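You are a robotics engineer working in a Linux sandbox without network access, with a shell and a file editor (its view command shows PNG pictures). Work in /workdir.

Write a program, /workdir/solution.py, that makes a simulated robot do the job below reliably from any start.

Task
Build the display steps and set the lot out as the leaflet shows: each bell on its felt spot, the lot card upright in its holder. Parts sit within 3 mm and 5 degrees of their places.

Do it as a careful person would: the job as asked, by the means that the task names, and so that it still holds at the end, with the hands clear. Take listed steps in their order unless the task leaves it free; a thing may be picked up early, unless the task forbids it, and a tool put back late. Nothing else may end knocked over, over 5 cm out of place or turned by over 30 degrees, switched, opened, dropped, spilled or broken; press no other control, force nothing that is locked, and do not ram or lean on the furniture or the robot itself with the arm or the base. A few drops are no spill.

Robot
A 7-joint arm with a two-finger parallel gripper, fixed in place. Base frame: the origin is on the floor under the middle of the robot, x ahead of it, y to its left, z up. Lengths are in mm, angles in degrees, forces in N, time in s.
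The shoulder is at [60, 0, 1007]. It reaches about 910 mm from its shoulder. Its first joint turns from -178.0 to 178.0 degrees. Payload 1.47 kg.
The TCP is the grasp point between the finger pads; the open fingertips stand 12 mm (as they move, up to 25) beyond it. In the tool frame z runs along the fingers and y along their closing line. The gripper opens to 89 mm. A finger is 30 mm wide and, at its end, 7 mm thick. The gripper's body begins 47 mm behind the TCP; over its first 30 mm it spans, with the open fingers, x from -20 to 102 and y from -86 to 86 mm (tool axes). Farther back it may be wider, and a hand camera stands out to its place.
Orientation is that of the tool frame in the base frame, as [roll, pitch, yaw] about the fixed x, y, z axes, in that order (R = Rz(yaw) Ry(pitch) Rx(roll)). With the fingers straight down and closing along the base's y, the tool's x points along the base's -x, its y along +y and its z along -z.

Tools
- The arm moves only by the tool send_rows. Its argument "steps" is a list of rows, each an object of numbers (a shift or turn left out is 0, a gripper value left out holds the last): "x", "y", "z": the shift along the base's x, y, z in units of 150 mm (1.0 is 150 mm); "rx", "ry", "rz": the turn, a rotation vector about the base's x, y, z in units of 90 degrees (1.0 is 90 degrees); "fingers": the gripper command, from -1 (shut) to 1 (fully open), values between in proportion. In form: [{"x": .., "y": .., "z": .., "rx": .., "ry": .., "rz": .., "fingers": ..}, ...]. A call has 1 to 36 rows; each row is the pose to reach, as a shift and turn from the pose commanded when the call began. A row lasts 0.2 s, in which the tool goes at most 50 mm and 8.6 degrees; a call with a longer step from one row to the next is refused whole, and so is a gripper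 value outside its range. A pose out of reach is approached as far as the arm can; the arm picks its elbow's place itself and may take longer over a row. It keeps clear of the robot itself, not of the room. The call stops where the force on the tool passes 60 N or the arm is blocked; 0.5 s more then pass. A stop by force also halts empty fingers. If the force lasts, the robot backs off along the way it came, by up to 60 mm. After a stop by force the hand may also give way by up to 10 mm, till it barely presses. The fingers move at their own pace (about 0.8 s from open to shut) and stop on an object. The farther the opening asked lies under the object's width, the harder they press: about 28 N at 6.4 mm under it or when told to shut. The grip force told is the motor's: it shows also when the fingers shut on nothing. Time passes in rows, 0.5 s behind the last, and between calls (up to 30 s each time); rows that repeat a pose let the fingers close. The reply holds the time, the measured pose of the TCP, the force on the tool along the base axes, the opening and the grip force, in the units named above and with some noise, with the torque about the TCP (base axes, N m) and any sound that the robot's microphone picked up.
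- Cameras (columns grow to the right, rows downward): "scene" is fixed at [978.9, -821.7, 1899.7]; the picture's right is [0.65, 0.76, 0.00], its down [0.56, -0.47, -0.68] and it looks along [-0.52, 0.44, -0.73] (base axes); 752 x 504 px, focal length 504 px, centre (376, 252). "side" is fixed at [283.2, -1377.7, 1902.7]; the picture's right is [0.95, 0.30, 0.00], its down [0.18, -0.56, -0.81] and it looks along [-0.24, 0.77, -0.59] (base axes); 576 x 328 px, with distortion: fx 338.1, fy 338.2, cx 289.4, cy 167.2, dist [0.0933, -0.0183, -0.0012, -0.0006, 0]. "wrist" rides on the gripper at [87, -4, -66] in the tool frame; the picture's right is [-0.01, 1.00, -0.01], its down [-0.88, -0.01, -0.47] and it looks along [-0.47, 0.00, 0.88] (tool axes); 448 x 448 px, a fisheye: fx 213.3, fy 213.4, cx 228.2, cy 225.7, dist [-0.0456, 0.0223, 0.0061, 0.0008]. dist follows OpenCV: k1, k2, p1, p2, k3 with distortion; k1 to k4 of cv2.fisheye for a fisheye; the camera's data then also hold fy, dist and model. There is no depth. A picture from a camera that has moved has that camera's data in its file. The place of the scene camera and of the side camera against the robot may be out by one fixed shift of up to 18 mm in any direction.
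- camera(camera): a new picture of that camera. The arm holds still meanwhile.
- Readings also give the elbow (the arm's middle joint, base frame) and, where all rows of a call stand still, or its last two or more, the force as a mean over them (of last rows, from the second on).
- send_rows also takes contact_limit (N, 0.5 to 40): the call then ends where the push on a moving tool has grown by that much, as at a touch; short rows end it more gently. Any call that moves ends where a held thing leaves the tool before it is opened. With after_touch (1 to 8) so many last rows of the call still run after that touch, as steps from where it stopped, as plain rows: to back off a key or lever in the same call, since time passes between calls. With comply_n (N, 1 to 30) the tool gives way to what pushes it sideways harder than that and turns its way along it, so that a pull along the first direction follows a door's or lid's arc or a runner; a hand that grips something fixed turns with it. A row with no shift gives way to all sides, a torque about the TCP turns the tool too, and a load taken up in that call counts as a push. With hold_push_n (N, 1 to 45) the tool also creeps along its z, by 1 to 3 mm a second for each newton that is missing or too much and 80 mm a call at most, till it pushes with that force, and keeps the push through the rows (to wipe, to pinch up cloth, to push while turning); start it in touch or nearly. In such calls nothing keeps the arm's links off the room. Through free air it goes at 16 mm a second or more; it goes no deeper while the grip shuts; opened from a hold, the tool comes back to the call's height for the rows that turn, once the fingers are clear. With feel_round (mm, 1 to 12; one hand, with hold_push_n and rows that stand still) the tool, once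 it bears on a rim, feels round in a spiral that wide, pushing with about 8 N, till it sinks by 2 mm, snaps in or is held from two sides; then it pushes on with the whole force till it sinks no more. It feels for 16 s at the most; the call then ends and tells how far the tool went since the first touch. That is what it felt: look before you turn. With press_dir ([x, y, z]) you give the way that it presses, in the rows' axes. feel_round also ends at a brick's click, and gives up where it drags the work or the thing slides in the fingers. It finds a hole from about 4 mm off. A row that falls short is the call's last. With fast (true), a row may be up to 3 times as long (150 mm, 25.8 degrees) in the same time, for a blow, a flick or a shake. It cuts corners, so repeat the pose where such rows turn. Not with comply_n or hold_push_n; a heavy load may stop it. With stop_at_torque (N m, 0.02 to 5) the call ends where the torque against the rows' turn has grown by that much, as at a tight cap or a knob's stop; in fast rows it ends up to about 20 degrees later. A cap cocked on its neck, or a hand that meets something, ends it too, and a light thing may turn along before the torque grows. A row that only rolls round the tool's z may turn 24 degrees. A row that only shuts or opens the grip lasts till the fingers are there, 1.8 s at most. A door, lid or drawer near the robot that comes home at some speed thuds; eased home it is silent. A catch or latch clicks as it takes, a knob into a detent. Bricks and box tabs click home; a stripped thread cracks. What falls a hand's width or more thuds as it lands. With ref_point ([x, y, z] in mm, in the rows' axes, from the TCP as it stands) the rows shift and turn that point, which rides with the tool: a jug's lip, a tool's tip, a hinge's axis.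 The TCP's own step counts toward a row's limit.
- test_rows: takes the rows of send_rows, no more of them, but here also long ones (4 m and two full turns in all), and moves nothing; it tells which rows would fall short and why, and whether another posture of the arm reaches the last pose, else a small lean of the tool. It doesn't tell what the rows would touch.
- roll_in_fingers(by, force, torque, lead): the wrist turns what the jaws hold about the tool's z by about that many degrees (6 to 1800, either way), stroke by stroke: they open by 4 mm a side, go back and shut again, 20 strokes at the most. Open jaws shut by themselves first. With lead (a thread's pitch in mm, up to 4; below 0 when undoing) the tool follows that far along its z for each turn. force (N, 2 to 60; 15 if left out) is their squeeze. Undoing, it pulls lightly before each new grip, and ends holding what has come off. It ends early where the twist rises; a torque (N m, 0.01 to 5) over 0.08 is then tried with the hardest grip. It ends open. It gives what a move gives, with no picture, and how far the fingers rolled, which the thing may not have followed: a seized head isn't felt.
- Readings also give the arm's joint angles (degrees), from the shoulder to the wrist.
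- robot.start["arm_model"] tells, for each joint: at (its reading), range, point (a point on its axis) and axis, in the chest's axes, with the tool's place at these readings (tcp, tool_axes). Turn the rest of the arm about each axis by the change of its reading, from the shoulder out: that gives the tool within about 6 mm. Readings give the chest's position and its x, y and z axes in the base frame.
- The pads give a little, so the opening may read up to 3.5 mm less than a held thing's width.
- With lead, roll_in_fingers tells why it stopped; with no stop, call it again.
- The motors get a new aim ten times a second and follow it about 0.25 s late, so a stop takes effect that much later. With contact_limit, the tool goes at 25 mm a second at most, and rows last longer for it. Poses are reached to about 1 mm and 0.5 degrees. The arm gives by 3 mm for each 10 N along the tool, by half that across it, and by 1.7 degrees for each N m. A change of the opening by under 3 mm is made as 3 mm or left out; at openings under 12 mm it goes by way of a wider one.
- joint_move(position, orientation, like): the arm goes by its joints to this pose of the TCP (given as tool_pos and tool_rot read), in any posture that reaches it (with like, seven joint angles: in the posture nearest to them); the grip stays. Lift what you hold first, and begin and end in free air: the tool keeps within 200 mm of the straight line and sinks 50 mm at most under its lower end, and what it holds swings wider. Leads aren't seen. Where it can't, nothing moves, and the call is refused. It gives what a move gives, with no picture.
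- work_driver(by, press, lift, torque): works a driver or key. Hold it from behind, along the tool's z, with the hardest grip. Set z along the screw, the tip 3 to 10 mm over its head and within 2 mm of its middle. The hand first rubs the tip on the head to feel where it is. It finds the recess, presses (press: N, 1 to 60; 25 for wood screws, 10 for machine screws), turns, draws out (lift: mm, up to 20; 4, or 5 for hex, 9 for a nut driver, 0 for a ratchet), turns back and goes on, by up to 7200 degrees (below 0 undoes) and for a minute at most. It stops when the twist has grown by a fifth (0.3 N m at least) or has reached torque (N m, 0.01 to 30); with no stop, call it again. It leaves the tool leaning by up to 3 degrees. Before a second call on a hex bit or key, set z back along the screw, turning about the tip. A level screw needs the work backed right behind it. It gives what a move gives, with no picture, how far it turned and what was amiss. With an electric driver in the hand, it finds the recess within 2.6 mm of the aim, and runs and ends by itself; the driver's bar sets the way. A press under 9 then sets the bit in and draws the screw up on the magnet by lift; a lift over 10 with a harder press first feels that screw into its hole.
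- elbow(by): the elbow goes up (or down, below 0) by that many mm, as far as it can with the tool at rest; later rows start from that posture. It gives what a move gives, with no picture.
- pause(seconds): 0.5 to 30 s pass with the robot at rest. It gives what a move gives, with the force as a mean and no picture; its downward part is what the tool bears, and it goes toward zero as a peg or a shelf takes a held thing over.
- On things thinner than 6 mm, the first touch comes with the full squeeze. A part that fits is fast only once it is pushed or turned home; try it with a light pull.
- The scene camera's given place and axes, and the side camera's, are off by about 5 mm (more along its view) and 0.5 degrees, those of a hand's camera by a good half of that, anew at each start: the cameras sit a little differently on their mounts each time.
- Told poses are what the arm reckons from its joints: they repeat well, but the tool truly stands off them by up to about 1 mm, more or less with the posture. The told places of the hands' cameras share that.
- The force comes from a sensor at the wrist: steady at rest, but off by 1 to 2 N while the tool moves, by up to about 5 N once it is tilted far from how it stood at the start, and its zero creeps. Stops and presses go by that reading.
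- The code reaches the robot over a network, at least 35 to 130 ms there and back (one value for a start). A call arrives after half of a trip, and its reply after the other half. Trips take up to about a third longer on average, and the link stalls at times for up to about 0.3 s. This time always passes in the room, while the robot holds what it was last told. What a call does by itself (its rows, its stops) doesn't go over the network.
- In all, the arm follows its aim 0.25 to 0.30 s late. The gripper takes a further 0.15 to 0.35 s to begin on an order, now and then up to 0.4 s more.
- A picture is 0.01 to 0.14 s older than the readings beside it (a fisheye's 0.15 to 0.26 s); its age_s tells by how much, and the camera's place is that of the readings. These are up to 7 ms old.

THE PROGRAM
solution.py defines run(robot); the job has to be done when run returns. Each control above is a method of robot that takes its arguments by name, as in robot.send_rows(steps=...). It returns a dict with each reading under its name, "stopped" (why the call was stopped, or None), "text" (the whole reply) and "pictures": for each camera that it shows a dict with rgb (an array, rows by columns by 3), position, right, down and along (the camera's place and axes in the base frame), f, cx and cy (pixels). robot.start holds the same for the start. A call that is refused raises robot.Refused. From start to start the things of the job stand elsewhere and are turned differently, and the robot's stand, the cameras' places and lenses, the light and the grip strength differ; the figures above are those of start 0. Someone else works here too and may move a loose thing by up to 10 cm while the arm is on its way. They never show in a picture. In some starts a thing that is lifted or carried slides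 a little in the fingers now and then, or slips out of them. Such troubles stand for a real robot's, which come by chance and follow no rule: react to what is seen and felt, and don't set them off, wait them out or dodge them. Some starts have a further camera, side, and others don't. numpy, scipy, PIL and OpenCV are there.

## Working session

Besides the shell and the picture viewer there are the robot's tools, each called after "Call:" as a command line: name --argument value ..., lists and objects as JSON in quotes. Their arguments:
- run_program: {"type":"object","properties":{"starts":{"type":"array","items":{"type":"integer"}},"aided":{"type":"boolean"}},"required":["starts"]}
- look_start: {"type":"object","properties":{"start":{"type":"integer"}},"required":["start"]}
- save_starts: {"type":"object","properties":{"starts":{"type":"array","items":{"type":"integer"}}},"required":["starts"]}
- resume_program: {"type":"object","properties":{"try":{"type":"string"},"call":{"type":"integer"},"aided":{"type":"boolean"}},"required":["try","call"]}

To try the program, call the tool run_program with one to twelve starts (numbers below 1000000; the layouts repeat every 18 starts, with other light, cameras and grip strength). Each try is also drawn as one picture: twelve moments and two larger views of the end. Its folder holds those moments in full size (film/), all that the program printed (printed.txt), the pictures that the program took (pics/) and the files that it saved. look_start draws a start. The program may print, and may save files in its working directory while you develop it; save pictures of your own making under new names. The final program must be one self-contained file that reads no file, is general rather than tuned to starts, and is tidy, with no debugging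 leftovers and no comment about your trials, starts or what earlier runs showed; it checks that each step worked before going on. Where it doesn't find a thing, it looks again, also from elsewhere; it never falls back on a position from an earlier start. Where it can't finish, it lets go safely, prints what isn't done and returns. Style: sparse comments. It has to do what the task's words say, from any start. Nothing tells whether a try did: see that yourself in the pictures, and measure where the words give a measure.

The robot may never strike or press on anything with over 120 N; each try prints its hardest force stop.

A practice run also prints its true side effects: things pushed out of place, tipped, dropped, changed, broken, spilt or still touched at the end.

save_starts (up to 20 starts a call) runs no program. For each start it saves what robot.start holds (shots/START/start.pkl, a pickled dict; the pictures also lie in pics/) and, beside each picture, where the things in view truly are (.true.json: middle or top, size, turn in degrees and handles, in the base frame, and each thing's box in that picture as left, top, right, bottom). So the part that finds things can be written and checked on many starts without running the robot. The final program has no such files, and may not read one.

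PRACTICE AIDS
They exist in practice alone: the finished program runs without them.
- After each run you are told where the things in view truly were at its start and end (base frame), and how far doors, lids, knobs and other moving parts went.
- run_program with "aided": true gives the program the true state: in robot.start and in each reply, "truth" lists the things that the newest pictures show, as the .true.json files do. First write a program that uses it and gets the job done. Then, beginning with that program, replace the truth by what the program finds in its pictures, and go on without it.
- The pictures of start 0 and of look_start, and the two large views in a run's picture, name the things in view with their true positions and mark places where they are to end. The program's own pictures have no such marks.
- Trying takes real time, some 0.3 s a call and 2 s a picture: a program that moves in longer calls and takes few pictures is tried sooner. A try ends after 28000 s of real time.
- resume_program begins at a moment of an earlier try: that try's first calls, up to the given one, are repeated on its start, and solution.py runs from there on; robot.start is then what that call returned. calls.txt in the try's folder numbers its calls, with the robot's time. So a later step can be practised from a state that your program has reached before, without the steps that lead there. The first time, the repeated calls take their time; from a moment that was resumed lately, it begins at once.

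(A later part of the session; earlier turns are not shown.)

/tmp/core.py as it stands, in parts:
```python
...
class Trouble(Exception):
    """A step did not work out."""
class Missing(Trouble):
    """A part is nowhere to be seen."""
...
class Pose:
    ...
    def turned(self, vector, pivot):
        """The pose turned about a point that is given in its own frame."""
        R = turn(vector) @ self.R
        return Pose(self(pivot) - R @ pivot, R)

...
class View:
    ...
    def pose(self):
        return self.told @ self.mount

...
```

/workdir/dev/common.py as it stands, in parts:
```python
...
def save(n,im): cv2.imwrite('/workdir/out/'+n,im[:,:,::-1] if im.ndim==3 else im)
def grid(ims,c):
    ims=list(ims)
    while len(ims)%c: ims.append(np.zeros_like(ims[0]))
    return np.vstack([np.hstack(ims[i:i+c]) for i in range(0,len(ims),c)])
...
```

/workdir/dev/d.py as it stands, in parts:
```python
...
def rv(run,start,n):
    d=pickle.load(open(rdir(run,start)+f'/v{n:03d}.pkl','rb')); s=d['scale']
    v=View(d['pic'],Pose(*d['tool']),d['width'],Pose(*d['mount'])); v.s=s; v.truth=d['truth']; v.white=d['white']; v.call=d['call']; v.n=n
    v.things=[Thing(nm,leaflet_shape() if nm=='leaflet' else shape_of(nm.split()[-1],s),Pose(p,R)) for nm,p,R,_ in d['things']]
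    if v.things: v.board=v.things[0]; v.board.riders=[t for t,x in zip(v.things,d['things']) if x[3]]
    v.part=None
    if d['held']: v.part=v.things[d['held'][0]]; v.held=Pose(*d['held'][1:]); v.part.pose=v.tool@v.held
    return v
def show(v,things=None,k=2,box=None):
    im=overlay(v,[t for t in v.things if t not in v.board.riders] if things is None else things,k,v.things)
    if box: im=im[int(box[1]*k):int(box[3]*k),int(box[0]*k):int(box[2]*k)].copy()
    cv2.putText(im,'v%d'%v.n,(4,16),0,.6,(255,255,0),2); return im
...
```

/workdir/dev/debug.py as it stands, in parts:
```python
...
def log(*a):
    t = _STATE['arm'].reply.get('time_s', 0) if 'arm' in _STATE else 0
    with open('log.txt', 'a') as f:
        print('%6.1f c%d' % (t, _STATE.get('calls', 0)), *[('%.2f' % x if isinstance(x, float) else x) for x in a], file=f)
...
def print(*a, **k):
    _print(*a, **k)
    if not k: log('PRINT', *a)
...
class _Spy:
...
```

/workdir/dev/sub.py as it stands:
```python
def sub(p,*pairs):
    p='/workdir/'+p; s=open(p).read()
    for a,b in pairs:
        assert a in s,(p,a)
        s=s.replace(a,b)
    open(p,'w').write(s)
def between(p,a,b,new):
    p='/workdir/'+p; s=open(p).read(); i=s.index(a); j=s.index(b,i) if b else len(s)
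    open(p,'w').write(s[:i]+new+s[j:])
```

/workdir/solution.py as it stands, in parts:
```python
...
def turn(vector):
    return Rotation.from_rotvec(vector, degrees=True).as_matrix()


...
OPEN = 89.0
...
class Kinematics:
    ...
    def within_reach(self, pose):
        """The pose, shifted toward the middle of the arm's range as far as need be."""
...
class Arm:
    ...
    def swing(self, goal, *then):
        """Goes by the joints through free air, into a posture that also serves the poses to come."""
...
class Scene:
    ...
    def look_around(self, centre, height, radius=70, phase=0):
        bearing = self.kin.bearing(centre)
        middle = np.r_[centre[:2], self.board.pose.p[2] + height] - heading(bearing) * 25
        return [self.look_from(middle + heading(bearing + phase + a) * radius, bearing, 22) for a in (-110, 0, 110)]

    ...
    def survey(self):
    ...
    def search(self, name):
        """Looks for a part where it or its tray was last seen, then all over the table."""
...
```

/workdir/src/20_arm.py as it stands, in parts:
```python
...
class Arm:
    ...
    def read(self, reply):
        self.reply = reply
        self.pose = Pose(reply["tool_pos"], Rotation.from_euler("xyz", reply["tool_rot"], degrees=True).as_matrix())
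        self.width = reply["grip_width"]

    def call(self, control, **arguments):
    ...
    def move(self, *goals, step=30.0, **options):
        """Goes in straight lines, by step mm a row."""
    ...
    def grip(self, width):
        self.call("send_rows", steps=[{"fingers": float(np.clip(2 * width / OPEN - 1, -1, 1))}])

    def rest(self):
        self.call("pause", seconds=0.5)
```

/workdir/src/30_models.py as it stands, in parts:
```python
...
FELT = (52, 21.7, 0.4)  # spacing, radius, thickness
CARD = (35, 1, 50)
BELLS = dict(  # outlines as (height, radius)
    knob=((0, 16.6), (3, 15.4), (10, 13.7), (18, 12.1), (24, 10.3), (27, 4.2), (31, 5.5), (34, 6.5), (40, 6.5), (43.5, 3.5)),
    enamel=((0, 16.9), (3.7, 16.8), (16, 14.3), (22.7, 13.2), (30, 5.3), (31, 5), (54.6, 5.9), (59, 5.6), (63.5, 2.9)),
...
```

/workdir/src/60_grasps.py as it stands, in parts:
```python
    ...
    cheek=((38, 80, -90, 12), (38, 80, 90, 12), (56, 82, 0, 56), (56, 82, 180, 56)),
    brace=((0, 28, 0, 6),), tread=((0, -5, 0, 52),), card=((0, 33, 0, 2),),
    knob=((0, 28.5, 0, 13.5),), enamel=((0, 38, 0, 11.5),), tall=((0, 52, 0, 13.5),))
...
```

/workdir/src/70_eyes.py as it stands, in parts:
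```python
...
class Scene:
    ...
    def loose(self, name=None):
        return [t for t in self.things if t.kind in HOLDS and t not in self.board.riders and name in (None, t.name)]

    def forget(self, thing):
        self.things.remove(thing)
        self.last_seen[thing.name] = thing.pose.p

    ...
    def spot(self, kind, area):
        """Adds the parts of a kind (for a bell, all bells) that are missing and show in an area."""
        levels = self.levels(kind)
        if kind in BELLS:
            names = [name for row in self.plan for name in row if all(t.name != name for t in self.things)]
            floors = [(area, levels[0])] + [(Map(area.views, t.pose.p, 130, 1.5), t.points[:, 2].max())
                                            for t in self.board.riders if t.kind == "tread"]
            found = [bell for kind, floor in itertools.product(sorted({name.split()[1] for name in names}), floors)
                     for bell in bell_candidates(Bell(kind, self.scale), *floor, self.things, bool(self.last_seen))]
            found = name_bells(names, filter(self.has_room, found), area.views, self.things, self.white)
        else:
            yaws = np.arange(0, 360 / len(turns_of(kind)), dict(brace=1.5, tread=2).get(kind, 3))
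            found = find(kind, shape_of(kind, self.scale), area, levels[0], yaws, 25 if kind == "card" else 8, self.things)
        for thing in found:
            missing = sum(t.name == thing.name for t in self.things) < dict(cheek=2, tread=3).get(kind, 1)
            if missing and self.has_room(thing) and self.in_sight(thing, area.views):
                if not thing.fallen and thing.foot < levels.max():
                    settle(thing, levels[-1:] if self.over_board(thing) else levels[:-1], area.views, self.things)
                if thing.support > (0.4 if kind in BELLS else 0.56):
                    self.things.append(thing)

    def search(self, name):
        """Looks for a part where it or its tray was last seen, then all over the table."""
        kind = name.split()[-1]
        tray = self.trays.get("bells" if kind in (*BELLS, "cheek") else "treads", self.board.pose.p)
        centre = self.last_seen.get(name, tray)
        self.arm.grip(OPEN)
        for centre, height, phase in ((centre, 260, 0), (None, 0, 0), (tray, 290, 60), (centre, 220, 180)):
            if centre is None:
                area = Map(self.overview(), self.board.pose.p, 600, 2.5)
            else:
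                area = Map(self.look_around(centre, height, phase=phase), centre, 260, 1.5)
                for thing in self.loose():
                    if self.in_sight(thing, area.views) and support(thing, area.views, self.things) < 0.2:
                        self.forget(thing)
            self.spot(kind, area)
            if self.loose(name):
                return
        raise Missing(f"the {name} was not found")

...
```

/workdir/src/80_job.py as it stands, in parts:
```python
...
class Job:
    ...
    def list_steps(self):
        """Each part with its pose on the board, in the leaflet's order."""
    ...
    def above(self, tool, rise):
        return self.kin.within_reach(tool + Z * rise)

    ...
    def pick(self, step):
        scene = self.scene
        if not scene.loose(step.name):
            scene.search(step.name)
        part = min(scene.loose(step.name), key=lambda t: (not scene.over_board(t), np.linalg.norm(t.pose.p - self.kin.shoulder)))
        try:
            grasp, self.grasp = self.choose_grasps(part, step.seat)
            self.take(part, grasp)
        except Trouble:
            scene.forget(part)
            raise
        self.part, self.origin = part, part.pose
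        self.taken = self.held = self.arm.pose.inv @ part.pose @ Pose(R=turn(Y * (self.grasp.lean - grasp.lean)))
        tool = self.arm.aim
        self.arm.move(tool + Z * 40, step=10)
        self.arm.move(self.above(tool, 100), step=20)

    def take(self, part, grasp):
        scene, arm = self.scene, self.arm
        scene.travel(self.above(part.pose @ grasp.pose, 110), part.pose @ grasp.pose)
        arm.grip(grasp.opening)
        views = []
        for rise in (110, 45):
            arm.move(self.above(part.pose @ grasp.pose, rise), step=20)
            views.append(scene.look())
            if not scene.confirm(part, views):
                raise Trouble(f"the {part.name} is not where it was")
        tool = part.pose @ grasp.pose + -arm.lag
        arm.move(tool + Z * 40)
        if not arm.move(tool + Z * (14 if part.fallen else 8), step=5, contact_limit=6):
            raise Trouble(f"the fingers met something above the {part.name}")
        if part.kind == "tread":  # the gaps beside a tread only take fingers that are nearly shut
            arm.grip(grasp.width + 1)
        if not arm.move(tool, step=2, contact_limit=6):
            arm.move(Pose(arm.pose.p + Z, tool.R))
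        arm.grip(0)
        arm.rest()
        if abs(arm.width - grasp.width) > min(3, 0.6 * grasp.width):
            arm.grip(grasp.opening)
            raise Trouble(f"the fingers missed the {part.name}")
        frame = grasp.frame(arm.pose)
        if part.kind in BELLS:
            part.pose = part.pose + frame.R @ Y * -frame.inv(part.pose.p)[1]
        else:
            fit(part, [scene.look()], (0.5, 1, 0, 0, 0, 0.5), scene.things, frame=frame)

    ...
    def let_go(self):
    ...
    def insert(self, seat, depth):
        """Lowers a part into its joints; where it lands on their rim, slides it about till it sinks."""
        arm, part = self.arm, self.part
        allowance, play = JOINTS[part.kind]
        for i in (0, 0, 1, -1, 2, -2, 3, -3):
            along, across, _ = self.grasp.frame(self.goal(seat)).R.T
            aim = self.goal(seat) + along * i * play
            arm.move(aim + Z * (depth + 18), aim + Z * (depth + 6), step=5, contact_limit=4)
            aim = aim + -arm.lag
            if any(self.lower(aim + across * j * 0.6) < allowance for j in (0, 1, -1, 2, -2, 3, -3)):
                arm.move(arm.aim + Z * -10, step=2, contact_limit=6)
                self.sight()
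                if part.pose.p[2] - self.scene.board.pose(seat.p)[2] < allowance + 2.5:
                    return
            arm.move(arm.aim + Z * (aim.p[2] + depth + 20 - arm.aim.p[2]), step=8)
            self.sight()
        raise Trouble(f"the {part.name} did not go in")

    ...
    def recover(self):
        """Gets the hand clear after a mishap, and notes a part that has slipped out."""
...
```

```bash
cd /workdir/dev && grep -n "tread" ../runs/018_start24/log.txt | head -40 | cut -c1-150; cat > t35.py <<'E'
from d import *
import sys
ims=[show(rv(*a),[],1.5) for a in eval(sys.argv[1])]
save('a.png',grid(ims,2))
E
grep "confirm.*card" ../runs/018_start20/log.txt
```

```text
2:  44.7 c31 spot v2 tread tread 0.74 [141. 608. 746.] 0 tread 0.73 [ 71. 498. 746.] 0 tread 0.72 [109. 556. 746.] 0
52: 240.4 c162   confirm v37 tread True 0.88 [-0.93 -0.24 -0.02] 0.34
53: 243.1 c165   confirm v38 tread True 0.89 [ 0.06  0.08 -0.08] 0.01
54: 252.7 c173 pick tread w -0.31 lean 0 side 0 [-0.3 -0.   0.5]
56: 255.8 c175 PRINT Setting the tread: the part slipped out of the fingers.
57: 264.2 c182   confirm v40 tread True 0.90 [-0.58 -0.21 -0.03] 0.18
58: 267.0 c185   confirm v41 tread True 0.89 [-0.12 -0.05 -0.1 ] 0.03
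60: 278.4 c194 pick tread w -0.01 lean 0 side 0 [0.1 0.2 6.7]
62: 284.8 c198 PRINT Setting the tread: the part slipped out of the fingers.
63: 294.9 c206   confirm v43 tread True 0.89 [-0.33  0.86 -0.02] 0.03
64: 297.6 c209   confirm v44 tread True 0.88 [-0.18 -0.2  -0.09] 0.06
65: 306.7 c217 pick tread w -0.31 lean 0 side 0 [ 0.  0. -0.]
67: 314.2 c223   held v46 tread 0.89 [ 0.1 -0.4 -0.7] [ 0.  -0.3 -0. ] w 48.30 lag [-0.1  -0.44] 
69: 318.6 c227   held v47 tread 0.95 [ 0.1 -0.2 -0.5] [ 0.  -0.2  0. ] w 48.30 lag [-0.07 -0.18] 
70: 320.8 c228 touch tread [ 0.4 -0.1  0.1] free
71: 324.4 c230 touch tread [-0.1  0.   7.7] 
72: 325.6 c231 touch tread [ 0.1  0.1 10. ] 
74: 326.7 c233   held v48 tread 0.93 [ 0.2  0.1 -0.3] [-0.  -0.5  0. ] w 48.30 lag [0.  0.1] 
76: 331.5 c237   confirm v49 tread True 0.88 [-0.11 -0.01 -0.01] -0.10
77: 331.5 c237 sits1 tread True 0.88 [-0.1  0.  -0. ] 0.00
78: 343.9 c248 spot v52 tread
79: 356.0 c257 spot v55 tread tread 0.74 [ 71. 498. 745.] 0 tread 0.58 [389. 193. 732.] 0
80: 365.6 c262   confirm v56 tread True 0.51 [2.07 0.29 0.01] -0.00
81: 368.3 c265   confirm v57 tread False 0.45 [0. 0. 0.] 0.00
82: 368.3 c265 PRINT Setting the tread: the tread is not where it was.
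83: 377.7 c273   confirm v58 tread True 0.88 [-0.51 -0.03  0.  ] -0.08
84: 380.4 c276   confirm v59 tread True 0.88 [-0.22 -0.09 -0.01] 0.05
85: 389.2 c284 pick tread w -0.31 lean 0 side 0 [0.1 0.3 0.1]
87: 396.6 c290   held v61 tread 0.93 [-0.1 -0.4 -0.2] [-0.  -0.2 -0. ] w 48.30 lag [-0.47  0.33] 
89: 400.6 c294   held v62 tread 0.95 [-0.  -0.6 -0.2] [ 0.  -0.2 -0. ] w 48.30 lag [-0.07 -0.56] 
90: 402.8 c295 touch tread [-0.1  0.  -0.4] free
91: 406.3 c297 touch tread [-0.1 -0.1  8.2] 
92: 407.6 c298 touch tread [ 0.2  0.2 10. ] 
94: 408.7 c300   held v63 tread 0.92 [ 0.  -0.2  0. ] [-0.  -0.5 -0.1] w 48.30 lag [0. 0.] 
96: 413.3 c304   confirm v64 tread True 0.90 [ 0.1  -0.12  0.05] 0.06
97: 413.3 c304 sits1 tread True 0.90 [ 0.1 -0.1  0. ] 0.00
98: 425.8 c315 spot v67 tread
99: 437.9 c324 spot v70 tread tread 0.59 [390. 193. 732.] 0
100: 447.5 c329   confirm v71 tread True 0.52 [1.94 0.33 0.  ] 0.09
101: 450.2 c332   confirm v72 tread False 0.45 [0. 0. 0.] 0.00
 788.0 c572   confirm v112 card True 0.81 [-0.03  0.17  0.  ] -0.44
 791.5 c575   confirm v113 card True 0.75 [-0.41 -0.1   0.01] -0.31
```

```bash
cd /workdir/dev && python3 t35.py "[(18,24,40),(18,20,112),(18,24,56),(18,24,58)]" && echo ok
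```

```text
ok
```

View /workdir/out/a.png

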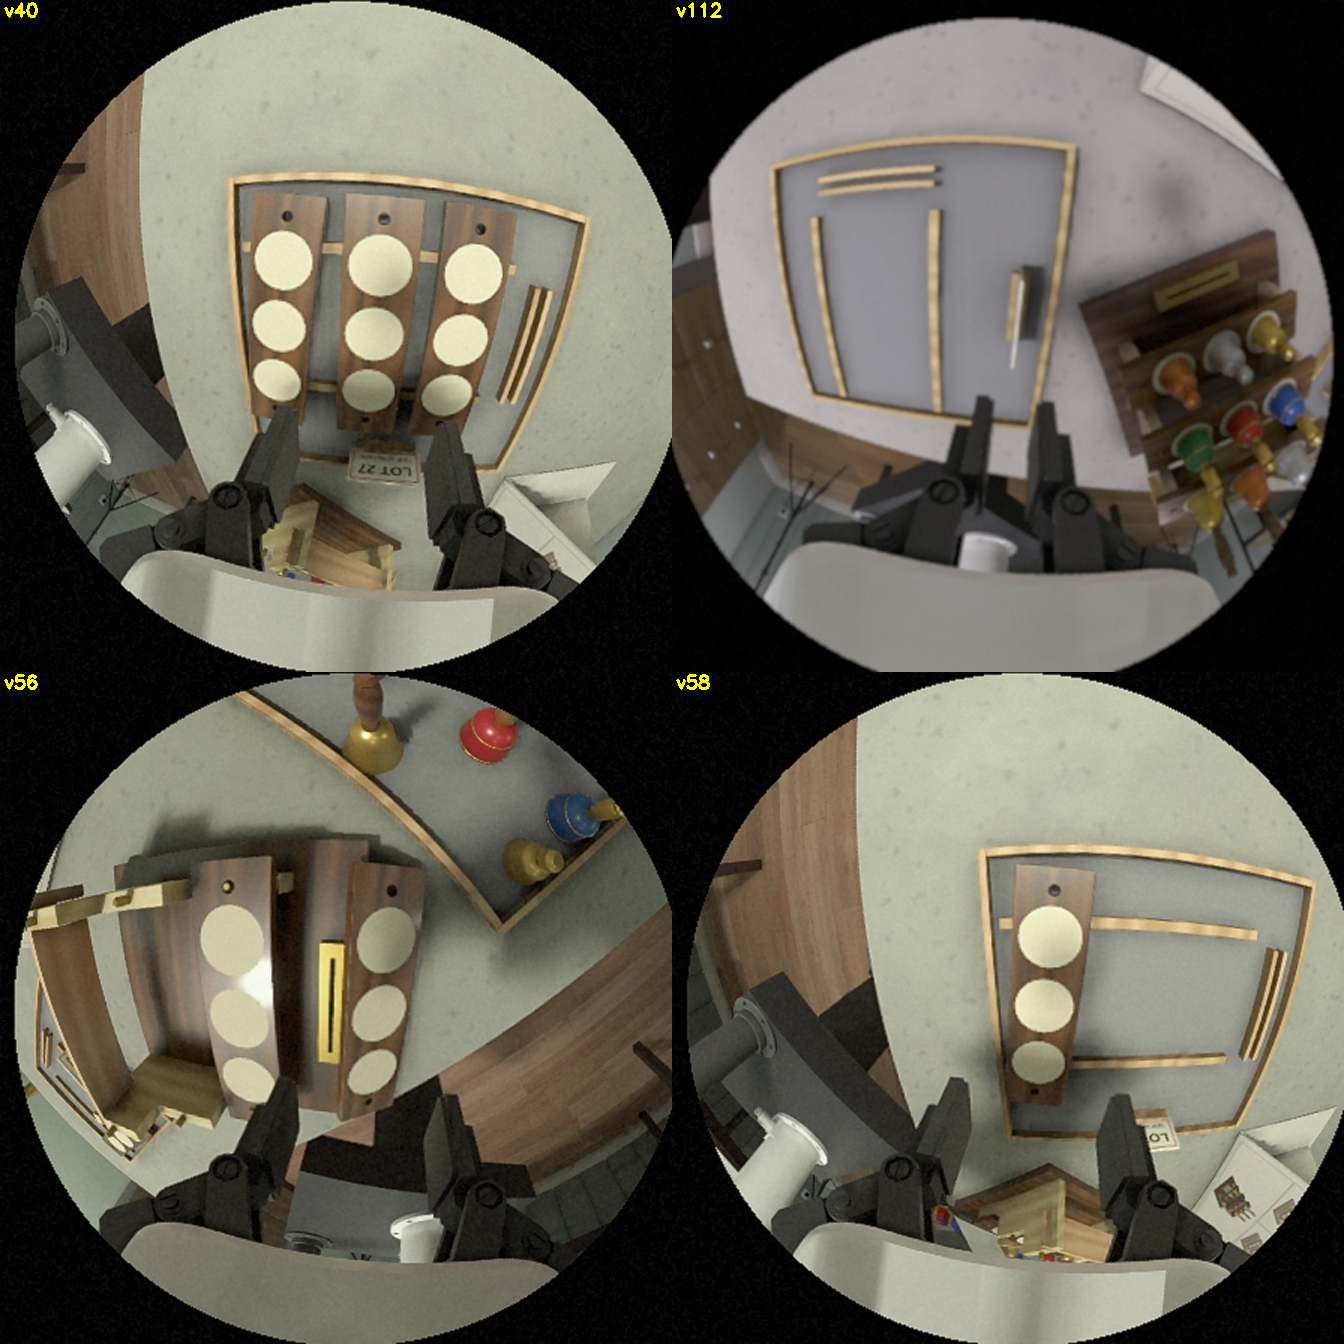

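```bash
cd /workdir && cp -r src out/src_018 && cd dev && cat > e1.py <<'E'
from sub import *
sub('src/20_arm.py',('''        self.width = reply["grip_width"]
''','''        self.width, self.twist = reply["grip_width"], reply["wrist_torque"][2]
        self.load = -reply.get("mean force", reply["contact_force"])[2]
'''))
sub('src/60_grasps.py',('card=((0, 33, 0, 2),)','card=((0, 29, 0, 2),)'))
sub('src/30_models.py',('''CARD = (35, 1, 50)
''','''CARD = (35, 1, 50)
COUNTS = dict(cheek=2, tread=3)
'''))
sub('src/70_eyes.py',
('''    def forget(self, thing):''','''    def lacks(self, name):
        return sum(t.name == name for t in self.things) < COUNTS.get(name, 1)

    def forget(self, thing):'''),
('''for name in row if all(t.name != name for t in self.things)]''','''for name in row if self.lacks(name)]'''),
('''            missing = sum(t.name == thing.name for t in self.things) < dict(cheek=2, tread=3).get(kind, 1)
            if missing and self''','''            if self.lacks(thing.name) and self'''),
('''            if self.loose(name):
                return
        raise Missing(f"the {name} was not found")''','''            if not self.lacks(name):
                return
        if not self.loose(name):
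            raise Missing(f"the {name} was not found")'''))
sub('src/80_job.py',
('''        if not scene.loose(step.name):
            scene.search''','''        if scene.lacks(step.name):
            scene.search'''),
('''        tool = self.arm.aim
        self.arm.move(tool + Z * 40, step=10)
        self.arm.move(self.above(tool, 100), step=20)
''','''        self.lift()

    def lift(self):
        """Draws the part out of its tray, unless the tray comes along."""
        arm, part = self.arm, self.part
        tool, limit = arm.aim, arm.load + (1.3 if part.kind == "card" else 2.8)
        arm.move(tool + Z * 20, step=10)
        if arm.load > limit:
            arm.rest()
        if arm.load > limit:
            arm.move(tool, step=4)
            self.part = None
            self.let_go()
            raise Trouble(f"the {part.name} was stuck in its rack")
        arm.move(tool + Z * 40, self.above(tool, 100), step=12)
'''),
('''        if part.kind == "tread":  # the gaps beside a tread only take fingers that are nearly shut
            arm.grip(grasp.width + 1)
        if not arm.move(tool, step=2, contact_limit=6):
            arm.move(Pose(arm.pose.p + Z, tool.R))
        arm.grip(0)
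        arm.rest()
        if abs(arm.width - grasp.width) > min(3, 0.6 * grasp.width):
            arm.grip(grasp.opening)
            raise Trouble(f"the fingers missed the {part.name}")
''','''        shifts = (0,)
        if part.kind == "tread":  # the gaps beside it only take nearly shut fingers, which may have to nudge it aside
            arm.grip(grasp.width + 1)
            inward = np.sign((scene.trays.get("treads", tool.p) - tool.p) @ tool.R[:, 1])
            shifts = (0, 4 * inward, -3 * inward)
        for shift in shifts:
            aside = tool.R[:, 1] * shift
            arm.move(tool + (aside + Z * (arm.aim.p[2] - tool.p[2])), step=2, contact_limit=6)
            if arm.move(tool + aside, step=2, contact_limit=6):
                break
            arm.move(Pose(arm.pose.p + Z, tool.R))
        part.pose, idle = part.pose + aside, arm.twist
        arm.grip(0)
        arm.rest()
        if abs(arm.width - grasp.width) > min(3, 0.6 * grasp.width):
            arm.grip(grasp.opening)
            raise Trouble(f"the fingers missed the {part.name}")
        for _ in range(6):  # twisted, a part would jam in its rack
            if abs(arm.twist - idle) > 0.05:
                arm.move(arm.aim.turned(Z * np.copysign(0.7, arm.twist - idle), grasp.pad))
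'''),
('''            arm.move(aim + Z * (depth + 18), aim + Z * (depth + 6), step=5, contact_limit=4)
''','''            if not arm.move(aim + Z * (depth + 18), aim + Z * (depth + 6), step=5, contact_limit=4):
                raise Trouble(f"something is in the way of the {part.name}")
'''))
E
python3 e1.py; grep -h "touch" ../runs/018_*/log.txt | awk '{print}' | grep -v free | grep -E "cheek|brace|tread" | sed 's/[][]/ /g' | awk '{k=$4; z=$7; d=(k=="cheek")?12:(k=="brace")?48.5:11; if (z>0 && z<17) c[k]++; } END{for(k in c) print k,c[k]}'; python3 - <<'E'
import pickle
d=pickle.load(open('/workdir/shots/0/start.pkl','rb')); print(list(d))
E
grep -B1 -A1 "held.*\(cheek\|brace\|tread\)" ../runs/018_start2[0-3]/log.txt | grep touch | grep -v free | head
```

```text
cheek 95
brace 21
tread 64
['stopped', 'text', 'time_s', 'tool_pos', 'tool_rot', 'contact_force', 'wrist_torque', 'grip_width', 'finger_force', 'joint angles', 'elbow', 'chest position', 'chest axes', 'pictures', 'arm_model']
```

```bash
cd /workdir/runs && for f in 018_*/log.txt; do awk -v f=$f '/confirm/{p=1;next} /touch/&&p&&/cheek|brace|tread/&&!/free/{n++} {p=0} END{printf "%s:%d ", substr(f,10,2), n}' $f; done; echo; grep -n "spot\|PRINT" 018_start27/log.txt | head -8 | cut -c1-200; cd ../dev; python3 - <<'E'
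from d import *
for n in range(13,24):
    v=rv(18,27,n); print(n,v.call,v.pose.p.round(),[(np.round(t['centre']),t['tilt'],t['yaw']) for t in v.truth or [] if 'cheek' in t['name']])
v=rv(18,24,56); print([t for t in v.truth if 'tread' in t['name']])
E
```

```text
18:0 19:0 20:0 21:0 22:0 23:0 24:0 25:0 26:0 27:0 28:0 29:0 
1:  45.8 c31 spot v2 cheek cheek 0.72 [821. -36. 741.] 0 cheek 0.64 [784. -61. 741.] 0
2:  45.8 c31 spot v2 tread tread 0.79 [262. 355. 748.] 0 tread 0.73 [351. 474. 748.] 0 tread 0.73 [306. 417. 748.] 0
3:  45.8 c31 spot v2 tall brass knob 0.68 [ 778. -187.  741.] 0 nickel knob 0.47 [657. -71. 741.] 0 copper knob 0.76 [616. -59. 741.] 0 blue enamel 0.76 [691. -31. 741.] 0 red enamel 0.66 [ 675. -175.
4:  71.3 c40 spot v12 tall brass knob 0.76 [ 777. -186.  741.] 0 nickel knob 0.55 [664. -73. 741.] 0 copper knob 0.79 [616. -60. 741.] 0 blue enamel 0.74 [691. -31. 741.] 0 red enamel 0.73 [ 675. -175
10: 101.3 c58 PRINT Setting the cheek: the part slipped out of the fingers.
98: 291.3 c228 PRINT Setting the cheek: the cheek did not go in.
183: 455.7 c381 PRINT Setting the cheek: the cheek did not go in.
268: 618.9 c534 PRINT Setting the cheek: the cheek did not go in.
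13 44 [ 828. -142. 1035.] [(array([784., -62., 796.]), 0, -145.0), (array([821., -37., 796.]), 0, -145.0)]
14 47 [ 840. -145.  970.] [(array([784., -62., 796.]), 0, -145.0), (array([821., -37., 796.]), 0, -145.0)]
15 54 [ 841. -144.  925.] [(array([784., -62., 796.]), 0, -145.0), (array([821., -37., 796.]), 0, -145.0)]
16 64 [ 850.  -94. 1049.] [(array([489.,  75., 806.]), 0, 32.0), (array([821., -37., 796.]), 0, -145.0)]
17 67 [862. -96. 984.] [(array([489.,  75., 806.]), 0, 32.0), (array([821., -37., 796.]), 0, -145.0)]
18 74 [861. -96. 938.] [(array([489.,  75., 806.]), 0, 32.0), (array([821., -37., 796.]), 0, -145.0)]
19 80 [ 409.  142. 1051.] [(array([436.,  40., 750.]), 103, -134.0), (array([460.,  91., 908.]), 0, 46.0)]
20 84 [410. 141. 969.] [(array([436.,  40., 750.]), 103, -134.0), (array([460.,  91., 826.]), 1, 46.0)]
21 102 [409. 140. 969.] [(array([436.,  40., 750.]), 103, -134.0), (array([459.,  89., 826.]), 0, 46.0)]
22 120 [408. 139. 968.] [(array([436.,  40., 750.]), 103, -134.0), (array([458.,  89., 825.]), 0, 46.0)]
23 138 [409. 140. 968.] [(array([436.,  40., 750.]), 103, -134.0), (array([459.,  89., 825.]), 0, 46.0)]
[{'name': 'display tread', 'centre': [71.0, 497.0, 750.0], 'size': [188.0, 49.0, 8.0], 'yaw': 141.0, 'tilt': 0, 'foot_top_z': [746.0, 754.0]}, {'name': 'display tread', 'centre': [391.0, 191.0, 749.0], 'size': [188.0, 49.0, 8.0], 'yaw': 11.0, 'tilt': 32, 'foot_top_z': [732.0, 765.0]}, {'name': 'display tread', 'centre': [378.0, 273.0, 778.0], 'size': [188.0, 49.0, 8.0], 'yaw': 10.0, 'tilt': 0, 'foot_top_z': [774.0, 782.0]}]
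```

```bash
cd /workdir/dev && python3 - <<'E'
from sub import *
sub('src/80_job.py',('arm.move(tool + Z * 40, self.above(tool, 100), step=12)','arm.move(tool + Z * 30, tool + Z * 40, self.above(tool, 100), step=20)'))
E
cat > exp5.py <<'E'

def run(robot):
    job = Job(_Spy(robot)); sc, arm = job.scene, job.arm
    sc.survey(); job.steps = job.list_steps()
    rng = np.random.default_rng(int(sc.board.pose.p[0] * 100))
    for k in (0, 1, 3, 4, 2, 15):
        step = job.steps[k]
        try:
            if not sc.loose(step.name): sc.search(step.name)
            lacks, sc.lacks = sc.lacks, lambda n: False
            try: job.pick(step)
            finally: sc.lacks = lacks
            part = job.part; tool = job.origin @ job.held.inv
            u = rng.uniform()
            if u < 0.6:
                arm.move(job.above(tool, rng.uniform(60, 200)))
            else:
                arm.move(job.above(tool, 160)); a = arm.aim
                g = sc.board.pose(step.seat.p); f = rng.uniform(0.2, 1)
                arm.swing(job.kin.within_reach(Pose(a.p + (g - a.p) * [f, f, 0], turn(Z * rng.uniform(-30, 30)) @ a.R)))
            log('DROP', step.name, (arm.pose.p - tool.p).round())
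            arm.grip(job.grasp.width + 14); arm.rest()
            part.pose = arm.pose @ job.held; sc.forget(part); job.part = None; arm.grip(OPEN)
            v = sc.look_around(part.pose.p, 260); log('VIEWS', step.name, v[0].n, part.pose.p.round())
        except Trouble as t:
            print(step.name, t); job.recover()
E
cd .. && cat src/[1-9]*.py dev/debug.py dev/exp5.py > solution.py && python3 -m py_compile solution.py
```

```text
(no output)
```

Call:
run_program --starts '[30,31,32,33,34,35,36,37]' --aided true

```text
start 30: the program ran to its end; ended at 319 s after 243 calls; force stops 0; side effects: none; picture: runs/019_start30/film.png
truly, at the start (base frame, mm): display board middle [435.0, 165.0, 761.0], turned -125.0 degrees; stepped cheek middle [687.0, -1.0, 812.0], turned -132.0 degrees; stepped cheek middle [718.0, 34.0, 812.0], turned -132.0 degrees; slotted brace middle [382.0, 506.0, 778.0], turned 108.0 degrees; display tread middle [195.0, 449.0, 767.0], turned -69.0 degrees; display tread middle [262.0, 471.0, 767.0], turned 108.0 degrees; display tread middle [338.0, 490.0, 767.0], turned 107.0 degrees; brass knob bell middle [667.0, -55.0, 776.0], turned 113.0 degrees; nickel knob bell middle [526.0, -71.0, 776.0], turned -158.0 degrees; copper knob bell middle [666.0, -169.0, 776.0], turned -22.0 degrees; blue enamel bell middle [558.0, -104.0, 785.0], turned -69.0 degrees; red enamel bell middle [579.0, -29.0, 785.0], turned 63.0 degrees; green enamel bell middle [725.0, -92.0, 785.0], turned -42.0 degrees; tall nickel bell middle [620.0, -150.0, 795.0], turned 166.0 degrees; tall copper bell middle [656.0, -104.0, 795.0], turned 112.0 degrees; tall brass bell middle [569.0, 27.0, 795.0], turned 145.0 degrees
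truly, at the end (base frame, mm): display board middle [435.0, 165.0, 761.0], turned -125.0 degrees; stepped cheek middle [639.0, 181.0, 766.0], turned 138.0 degrees; stepped cheek middle [669.0, -15.0, 771.0], turned 41.0 degrees; slotted brace middle [505.0, 125.0, 788.0], turned 85.0 degrees; display tread middle [350.0, 261.0, 777.0], turned -82.0 degrees; display tread middle [261.0, 472.0, 767.0], turned 108.0 degrees; display tread middle [337.0, 490.0, 767.0], turned 107.0 degrees; brass knob bell middle [652.0, -51.0, 776.0], turned 113.0 degrees; nickel knob bell middle [526.0, -71.0, 776.0], turned -158.0 degrees; copper knob bell middle [666.0, -169.0, 776.0], turned -22.0 degrees; blue enamel bell middle [558.0, -104.0, 785.0], turned -69.0 degrees; red enamel bell middle [579.0, -29.0, 785.0], turned 63.0 degrees; green enamel bell middle [727.0, -96.0, 785.0], turned -41.0 degrees; tall nickel bell middle [620.0, -150.0, 795.0], turned 166.0 degrees; tall copper bell middle [656.0, -104.0, 795.0], turned 112.0 degrees; tall brass bell middle [569.0, 27.0, 795.0], turned 145.0 degrees

start 31: the program ran to its end; ended at 266 s after 188 calls; force stops 0; side effects: none; picture: runs/019_start31/film.png
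truly, at the start (base frame, mm): display board middle [532.0, 232.0, 758.0], turned -147.0 degrees; stepped cheek middle [783.0, 71.0, 809.0], turned -123.0 degrees; stepped cheek middle [809.0, 111.0, 809.0], turned -123.0 degrees; slotted brace middle [427.0, 616.0, 775.0], turned 127.0 degrees; display tread middle [265.0, 498.0, 763.0], turned 127.0 degrees; display tread middle [333.0, 533.0, 763.0], turned 127.0 degrees; display tread middle [384.0, 594.0, 763.0], turned 129.0 degrees; brass knob bell middle [637.0, -26.0, 773.0], turned -43.0 degrees; nickel knob bell middle [669.0, -58.0, 773.0], turned 22.0 degrees; copper knob bell middle [689.0, 27.0, 773.0], turned 38.0 degrees; blue enamel bell middle [728.0, -87.0, 782.0], turned -152.0 degrees; red enamel bell middle [784.0, -131.0, 782.0], turned 166.0 degrees; green enamel bell middle [773.0, -24.0, 782.0], turned -21.0 degrees; tall nickel bell middle [823.0, -27.0, 792.0], turned 163.0 degrees; tall copper bell middle [743.0, 43.0, 792.0], turned 86.0 degrees; tall brass bell middle [678.0, 82.0, 792.0], turned 10.0 degrees
truly, at the end (base frame, mm): display board middle [532.0, 232.0, 758.0], turned -147.0 degrees; stepped cheek middle [794.0, 98.0, 808.0], turned -123.0 degrees; stepped cheek middle [814.0, 119.0, 809.0], turned -123.0 degrees; slotted brace middle [429.0, 613.0, 775.0], turned 127.0 degrees; display tread middle [264.0, 497.0, 763.0], turned 128.0 degrees; display tread middle [401.0, 404.0, 792.0], turned 117.0 degrees; display tread middle [384.0, 594.0, 763.0], turned 129.0 degrees; brass knob bell middle [637.0, -26.0, 773.0], turned -43.0 degrees; nickel knob bell middle [669.0, -58.0, 773.0], turned 22.0 degrees; copper knob bell middle [689.0, 27.0, 773.0], turned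 38.0 degrees; blue enamel bell middle [728.0, -87.0, 782.0], turned -152.0 degrees; red enamel bell middle [784.0, -131.0, 782.0], turned 166.0 degrees; green enamel bell middle [773.0, -24.0, 782.0], turned -21.0 degrees; tall nickel bell middle [823.0, -27.0, 792.0], turned 163.0 degrees; tall copper bell middle [743.0, 43.0, 792.0], turned 86.0 degrees; tall brass bell middle [678.0, 82.0, 792.0], turned 10.0 degrees
cheek the cheek is not where it was
tread the part slipped out of the fingers
brace the part slipped out of the fingers
card the card is not where it was

start 32: the program ran to its end; ended at 288 s after 216 calls; force stops 0; side effects: none; picture: runs/019_start32/film.png
truly, at the start (base frame, mm): display board middle [483.0, 297.0, 743.0], turned 140.0 degrees; stepped cheek middle [735.0, 132.0, 794.0], turned -121.0 degrees; stepped cheek middle [759.0, 172.0, 794.0], turned -121.0 degrees; slotted brace middle [275.0, 589.0, 760.0], turned 147.0 degrees; display tread middle [172.0, 417.0, 748.0], turned -28.0 degrees; display tread middle [202.0, 485.0, 748.0], turned 147.0 degrees; display tread middle [241.0, 546.0, 748.0], turned 147.0 degrees; brass knob bell middle [732.0, 10.0, 757.0], turned -125.0 degrees; nickel knob bell middle [718.0, -50.0, 757.0], turned -104.0 degrees; copper knob bell middle [562.0, 49.0, 757.0], turned 46.0 degrees; blue enamel bell middle [682.0, -8.0, 767.0], turned 124.0 degrees; red enamel bell middle [645.0, 84.0, 767.0], turned -22.0 degrees; green enamel bell middle [621.0, 16.0, 767.0], turned 164.0 degrees; tall nickel bell middle [775.0, 36.0, 777.0], turned 52.0 degrees; tall copper bell middle [612.0, 126.0, 777.0], turned 128.0 degrees; tall brass bell middle [695.0, 62.0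, 777.0], turned 130.0 degrees
truly, at the end (base frame, mm): display board middle [483.0, 297.0, 743.0], turned 140.0 degrees; stepped cheek middle [672.0, 194.0, 793.0], turned -112.0 degrees; stepped cheek middle [764.0, 181.0, 794.0], turned -121.0 degrees; slotted brace middle [275.0, 589.0, 760.0], turned 147.0 degrees; display tread middle [172.0, 417.0, 748.0], turned -28.0 degrees; display tread middle [202.0, 485.0, 748.0], turned 147.0 degrees; display tread middle [241.0, 546.0, 748.0], turned 147.0 degrees; brass knob bell middle [732.0, 10.0, 757.0], turned -125.0 degrees; nickel knob bell middle [718.0, -50.0, 757.0], turned -104.0 degrees; copper knob bell middle [562.0, 49.0, 757.0], turned 46.0 degrees; blue enamel bell middle [682.0, -8.0, 767.0], turned 124.0 degrees; red enamel bell middle [645.0, 84.0, 767.0], turned -22.0 degrees; green enamel bell middle [621.0, 16.0, 767.0], turned 164.0 degrees; tall nickel bell middle [775.0, 36.0, 777.0], turned 52.0 degrees; tall copper bell middle [612.0, 126.0, 777.0], turned 128.0 degrees; tall brass bell middle [695.0, 62.0, 777.0], turned 130.0 degrees
cheek the cheek is not where it was

start 33: the program ran to its end; ended at 313 s after 233 calls; force stops 0; side effects: none; picture: runs/019_start33/film.png
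truly, at the start (base frame, mm): display board middle [531.0, 158.0, 758.0], turned 77.0 degrees; stepped cheek middle [738.0, -46.0, 808.0], turned -128.0 degrees; stepped cheek middle [766.0, -10.0, 808.0], turned -128.0 degrees; slotted brace middle [398.0, 498.0, 774.0], turned 140.0 degrees; display tread middle [270.0, 352.0, 763.0], turned 140.0 degrees; display tread middle [315.0, 406.0, 763.0], turned -41.0 degrees; display tread middle [360.0, 460.0, 763.0], turned 140.0 degrees; brass knob bell middle [714.0, -127.0, 772.0], turned -75.0 degrees; nickel knob bell middle [554.0, -102.0, 772.0], turned -164.0 degrees; copper knob bell middle [728.0, -198.0, 772.0], turned 109.0 degrees; blue enamel bell middle [616.0, -99.0, 781.0], turned 136.0 degrees; red enamel bell middle [780.0, -149.0, 781.0], turned 85.0 degrees; green enamel bell middle [680.0, -181.0, 781.0], turned -39.0 degrees; tall nickel bell middle [635.0, -150.0, 791.0], turned 130.0 degrees; tall copper bell middle [629.0, -38.0, 791.0], turned 142.0 degrees; tall brass bell middle [687.0, -65.0, 791.0], turned 103.0 degrees
truly, at the end (base frame, mm): display board middle [531.0, 158.0, 758.0], turned 77.0 degrees; stepped cheek middle [628.0, 69.0, 766.0], turned -14.0 degrees; stepped cheek middle [747.0, 89.0, 760.0], turned 52.0 degrees; slotted brace middle [398.0, 498.0, 774.0], turned 140.0 degrees; display tread middle [270.0, 353.0, 763.0], turned 140.0 degrees; display tread middle [315.0, 407.0, 763.0], turned -40.0 degrees; display tread middle [360.0, 460.0, 763.0], turned 140.0 degrees; brass knob bell middle [714.0, -127.0, 772.0], turned -75.0 degrees; nickel knob bell middle [554.0, -102.0, 772.0], turned -164.0 degrees; copper knob bell middle [728.0, -198.0, 772.0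], turned 109.0 degrees; blue enamel bell middle [616.0, -99.0, 781.0], turned 136.0 degrees; red enamel bell middle [780.0, -149.0, 781.0], turned 85.0 degrees; green enamel bell middle [680.0, -181.0, 781.0], turned -39.0 degrees; tall nickel bell middle [635.0, -150.0, 791.0], turned 130.0 degrees; tall copper bell middle [629.0, -38.0, 791.0], turned 142.0 degrees; tall brass bell middle [687.0, -65.0, 791.0], turned 103.0 degrees
tread the tread was stuck in its rack

start 34: the program ran to its end; ended at 313 s after 237 calls; force stops 0; side effects: none; picture: runs/019_start34/film.png
truly, at the start (base frame, mm): display board middle [449.0, 229.0, 760.0], turned -131.0 degrees; stepped cheek middle [745.0, 154.0, 809.0], turned -120.0 degrees; stepped cheek middle [767.0, 192.0, 809.0], turned -120.0 degrees; slotted brace middle [283.0, 594.0, 776.0], turned 141.0 degrees; display tread middle [175.0, 446.0, 765.0], turned 140.0 degrees; display tread middle [203.0, 504.0, 765.0], turned 141.0 degrees; display tread middle [246.0, 557.0, 765.0], turned 141.0 degrees; brass knob bell middle [656.0, 60.0, 774.0], turned -51.0 degrees; nickel knob bell middle [705.0, 19.0, 774.0], turned -135.0 degrees; copper knob bell middle [609.0, 73.0, 774.0], turned -58.0 degrees; blue enamel bell middle [643.0, 109.0, 783.0], turned -136.0 degrees; red enamel bell middle [701.0, 63.0, 783.0], turned 43.0 degrees; green enamel bell middle [756.0, -17.0, 783.0], turned -66.0 degrees; tall nickel bell middle [711.0, 112.0, 793.0], turned 30.0 degrees; tall copper bell middle [636.0, 177.0, 793.0], turned 62.0 degrees; tall brass bell middle [780.0, 65.0, 793.0], turned 172.0 degrees
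truly, at the end (base frame, mm): display board middle [449.0, 229.0, 760.0], turned -131.0 degrees; stepped cheek middle [701.0, 101.0, 759.0], turned 50.0 degrees; stepped cheek middle [715.0, 171.0, 809.0], turned -121.0 degrees; slotted brace middle [272.0, 580.0, 770.0], turned 140.0 degrees; display tread middle [175.0, 446.0, 765.0], turned 140.0 degrees; display tread middle [203.0, 504.0, 765.0], turned 140.0 degrees; display tread middle [247.0, 557.0, 765.0], turned 141.0 degrees; brass knob bell middle [631.0, 54.0, 774.0], turned -59.0 degrees; nickel knob bell middle [714.0, 8.0, 774.0], turned -133.0 degrees; copper knob bell middle [608.0, 73.0, 774.0], turned -59.0 degrees; blue enamel bell middle [643.0, 109.0, 783.0], turned -136.0 degrees; red enamel bell middle [682.0, 17.0, 783.0], turned 45.0 degrees; green enamel bell middle [756.0, -17.0, 783.0], turned -66.0 degrees; tall nickel bell middle [659.0, 34.0, 770.0], turned -40.0 degrees; tall copper bell middle [635.0, 177.0, 793.0], turned 62.0 degrees; tall brass bell middle [795.0, 55.0, 793.0], turned 164.0 degrees

start 35: the program ran to its end; ended at 289 s after 217 calls; force stops 0; side effects: none; picture: runs/019_start35/film.png
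truly, at the start (base frame, mm): display board middle [483.0, 278.0, 747.0], turned 158.0 degrees; stepped cheek middle [736.0, 116.0, 796.0], turned -135.0 degrees; stepped cheek middle [768.0, 148.0, 796.0], turned -135.0 degrees; slotted brace middle [360.0, 634.0, 763.0], turned 128.0 degrees; display tread middle [205.0, 520.0, 752.0], turned 128.0 degrees; display tread middle [260.0, 562.0, 752.0], turned 128.0 degrees; display tread middle [315.0, 605.0, 752.0], turned 128.0 degrees; brass knob bell middle [767.0, 33.0, 761.0], turned 109.0 degrees; nickel knob bell middle [641.0, 77.0, 761.0], turned -58.0 degrees; copper knob bell middle [641.0, -9.0, 761.0], turned 134.0 degrees; blue enamel bell middle [602.0, 29.0, 770.0], turned -71.0 degrees; red enamel bell middle [578.0, 91.0, 770.0], turned 151.0 degrees; green enamel bell middle [680.0, -49.0, 770.0], turned 39.0 degrees; tall nickel bell middle [703.0, 39.0, 780.0], turned -46.0 degrees; tall copper bell middle [608.0, 136.0, 780.0], turned -174.0 degrees; tall brass bell middle [694.0, 104.0, 780.0], turned 104.0 degrees
truly, at the end (base frame, mm): display board middle [483.0, 278.0, 747.0], turned 158.0 degrees; stepped cheek middle [744.0, 129.0, 756.0], turned -139.0 degrees; stepped cheek middle [775.0, 155.0, 796.0], turned -135.0 degrees; slotted brace middle [359.0, 635.0, 763.0], turned 128.0 degrees; display tread middle [489.0, 310.0, 759.0], turned 129.0 degrees; display tread middle [402.0, 355.0, 759.0], turned 148.0 degrees; display tread middle [315.0, 605.0, 752.0], turned 128.0 degrees; brass knob bell middle [778.0, 19.0, 761.0], turned 108.0 degrees; nickel knob bell middle [641.0, 77.0, 761.0], turned -58.0 degrees; copper knob bell middle [641.0, -9.0, 761.0], turned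 134.0 degrees; blue enamel bell middle [602.0, 29.0, 770.0], turned -71.0 degrees; red enamel bell middle [578.0, 91.0, 770.0], turned 151.0 degrees; green enamel bell middle [680.0, -49.0, 770.0], turned 39.0 degrees; tall nickel bell middle [703.0, 39.0, 780.0], turned -46.0 degrees; tall copper bell middle [608.0, 136.0, 780.0], turned -174.0 degrees; tall brass bell middle [688.0, 108.0, 780.0], turned 105.0 degrees
cheek the cheek is not where it was

start 36: the program ran to its end; ended at 287 s after 219 calls; force stops 0; side effects: none; picture: runs/019_start36/film.png
truly, at the start (base frame, mm): display board middle [505.0, 211.0, 752.0], turned -148.0 degrees; stepped cheek middle [794.0, 41.0, 803.0], turned -150.0 degrees; stepped cheek middle [835.0, 64.0, 803.0], turned -150.0 degrees; slotted brace middle [315.0, 554.0, 769.0], turned 130.0 degrees; display tread middle [160.0, 430.0, 757.0], turned 130.0 degrees; display tread middle [210.0, 480.0, 757.0], turned 129.0 degrees; display tread middle [270.0, 523.0, 757.0], turned 130.0 degrees; brass knob bell middle [654.0, -15.0, 767.0], turned 107.0 degrees; nickel knob bell middle [623.0, 27.0, 767.0], turned 78.0 degrees; copper knob bell middle [683.0, -66.0, 767.0], turned -21.0 degrees; blue enamel bell middle [726.0, -37.0, 776.0], turned 97.0 degrees; red enamel bell middle [755.0, 38.0, 776.0], turned -73.0 degrees; green enamel bell middle [672.0, 33.0, 776.0], turned -34.0 degrees; tall nickel bell middle [700.0, -128.0, 786.0], turned 88.0 degrees; tall copper bell middle [783.0, -91.0, 786.0], turned 37.0 degrees; tall brass bell middle [705.0, 86.0, 786.0], turned 81.0 degrees
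truly, at the end (base frame, mm): display board middle [505.0, 211.0, 752.0], turned -148.0 degrees; stepped cheek middle [759.0, 27.0, 789.0], turned -178.0 degrees; stepped cheek middle [548.0, 194.0, 761.0], turned 13.0 degrees; slotted brace middle [349.0, 448.0, 764.0], turned 115.0 degrees; display tread middle [248.0, 315.0, 759.0], turned 153.0 degrees; display tread middle [210.0, 480.0, 757.0], turned 128.0 degrees; display tread middle [270.0, 523.0, 757.0], turned 130.0 degrees; brass knob bell middle [654.0, -15.0, 767.0], turned 107.0 degrees; nickel knob bell middle [623.0, 27.0, 767.0], turned 78.0 degrees; copper knob bell middle [683.0, -66.0, 767.0], turned -21.0 degrees; blue enamel bell middle [726.0, -37.0, 776.0], turned 97.0 degrees; red enamel bell middle [737.0, 36.0, 776.0], turned -75.0 degrees; green enamel bell middle [672.0, 33.0, 776.0], turned -34.0 degrees; tall nickel bell middle [700.0, -128.0, 786.0], turned 88.0 degrees; tall copper bell middle [783.0, -91.0, 786.0], turned 37.0 degrees; tall brass bell middle [705.0, 86.0, 786.0], turned 81.0 degrees
tread the tread was stuck in its rack
card the card is not where it was

start 37: the program ran to its end; ended at 328 s after 248 calls; force stops 0; side effects: none; picture: runs/019_start37/film.png
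truly, at the start (base frame, mm): display board middle [581.0, 91.0, 758.0], turned -68.0 degrees; stepped cheek middle [784.0, -128.0, 808.0], turned -156.0 degrees; stepped cheek middle [825.0, -109.0, 808.0], turned -156.0 degrees; slotted brace middle [465.0, 473.0, 775.0], turned 136.0 degrees; display tread middle [336.0, 340.0, 763.0], turned 137.0 degrees; display tread middle [376.0, 387.0, 763.0], turned 136.0 degrees; display tread middle [425.0, 438.0, 763.0], turned 133.0 degrees; brass knob bell middle [711.0, -200.0, 772.0], turned 66.0 degrees; nickel knob bell middle [605.0, -97.0, 772.0], turned 69.0 degrees; copper knob bell middle [668.0, -227.0, 772.0], turned -33.0 degrees; blue enamel bell middle [731.0, -141.0, 781.0], turned 35.0 degrees; red enamel bell middle [626.0, -149.0, 781.0], turned 137.0 degrees; green enamel bell middle [667.0, -126.0, 781.0], turned -34.0 degrees; tall nickel bell middle [705.0, -43.0, 791.0], turned -51.0 degrees; tall copper bell middle [698.0, -263.0, 791.0], turned 54.0 degrees; tall brass bell middle [785.0, -245.0, 791.0], turned -123.0 degrees
truly, at the end (base frame, mm): display board middle [581.0, 91.0, 758.0], turned -68.0 degrees; stepped cheek middle [657.0, 148.0, 767.0], turned 22.0 degrees; stepped cheek middle [805.0, -114.0, 808.0], turned -158.0 degrees; slotted brace middle [559.0, 355.0, 766.0], turned 162.0 degrees; display tread middle [331.0, 336.0, 763.0], turned 137.0 degrees; display tread middle [595.0, 248.0, 759.0], turned -144.0 degrees; display tread middle [424.0, 438.0, 763.0], turned 133.0 degrees; brass knob bell middle [711.0, -200.0, 772.0], turned 66.0 degrees; nickel knob bell middle [605.0, -97.0, 772.0], turned 69.0 degrees; copper knob bell middle [668.0, -227.0, 772.0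], turned -33.0 degrees; blue enamel bell middle [731.0, -141.0, 781.0], turned 35.0 degrees; red enamel bell middle [626.0, -149.0, 781.0], turned 137.0 degrees; green enamel bell middle [667.0, -126.0, 781.0], turned -34.0 degrees; tall nickel bell middle [705.0, -43.0, 791.0], turned -51.0 degrees; tall copper bell middle [698.0, -263.0, 791.0], turned 54.0 degrees; tall brass bell middle [785.0, -245.0, 791.0], turned -123.0 degrees
```

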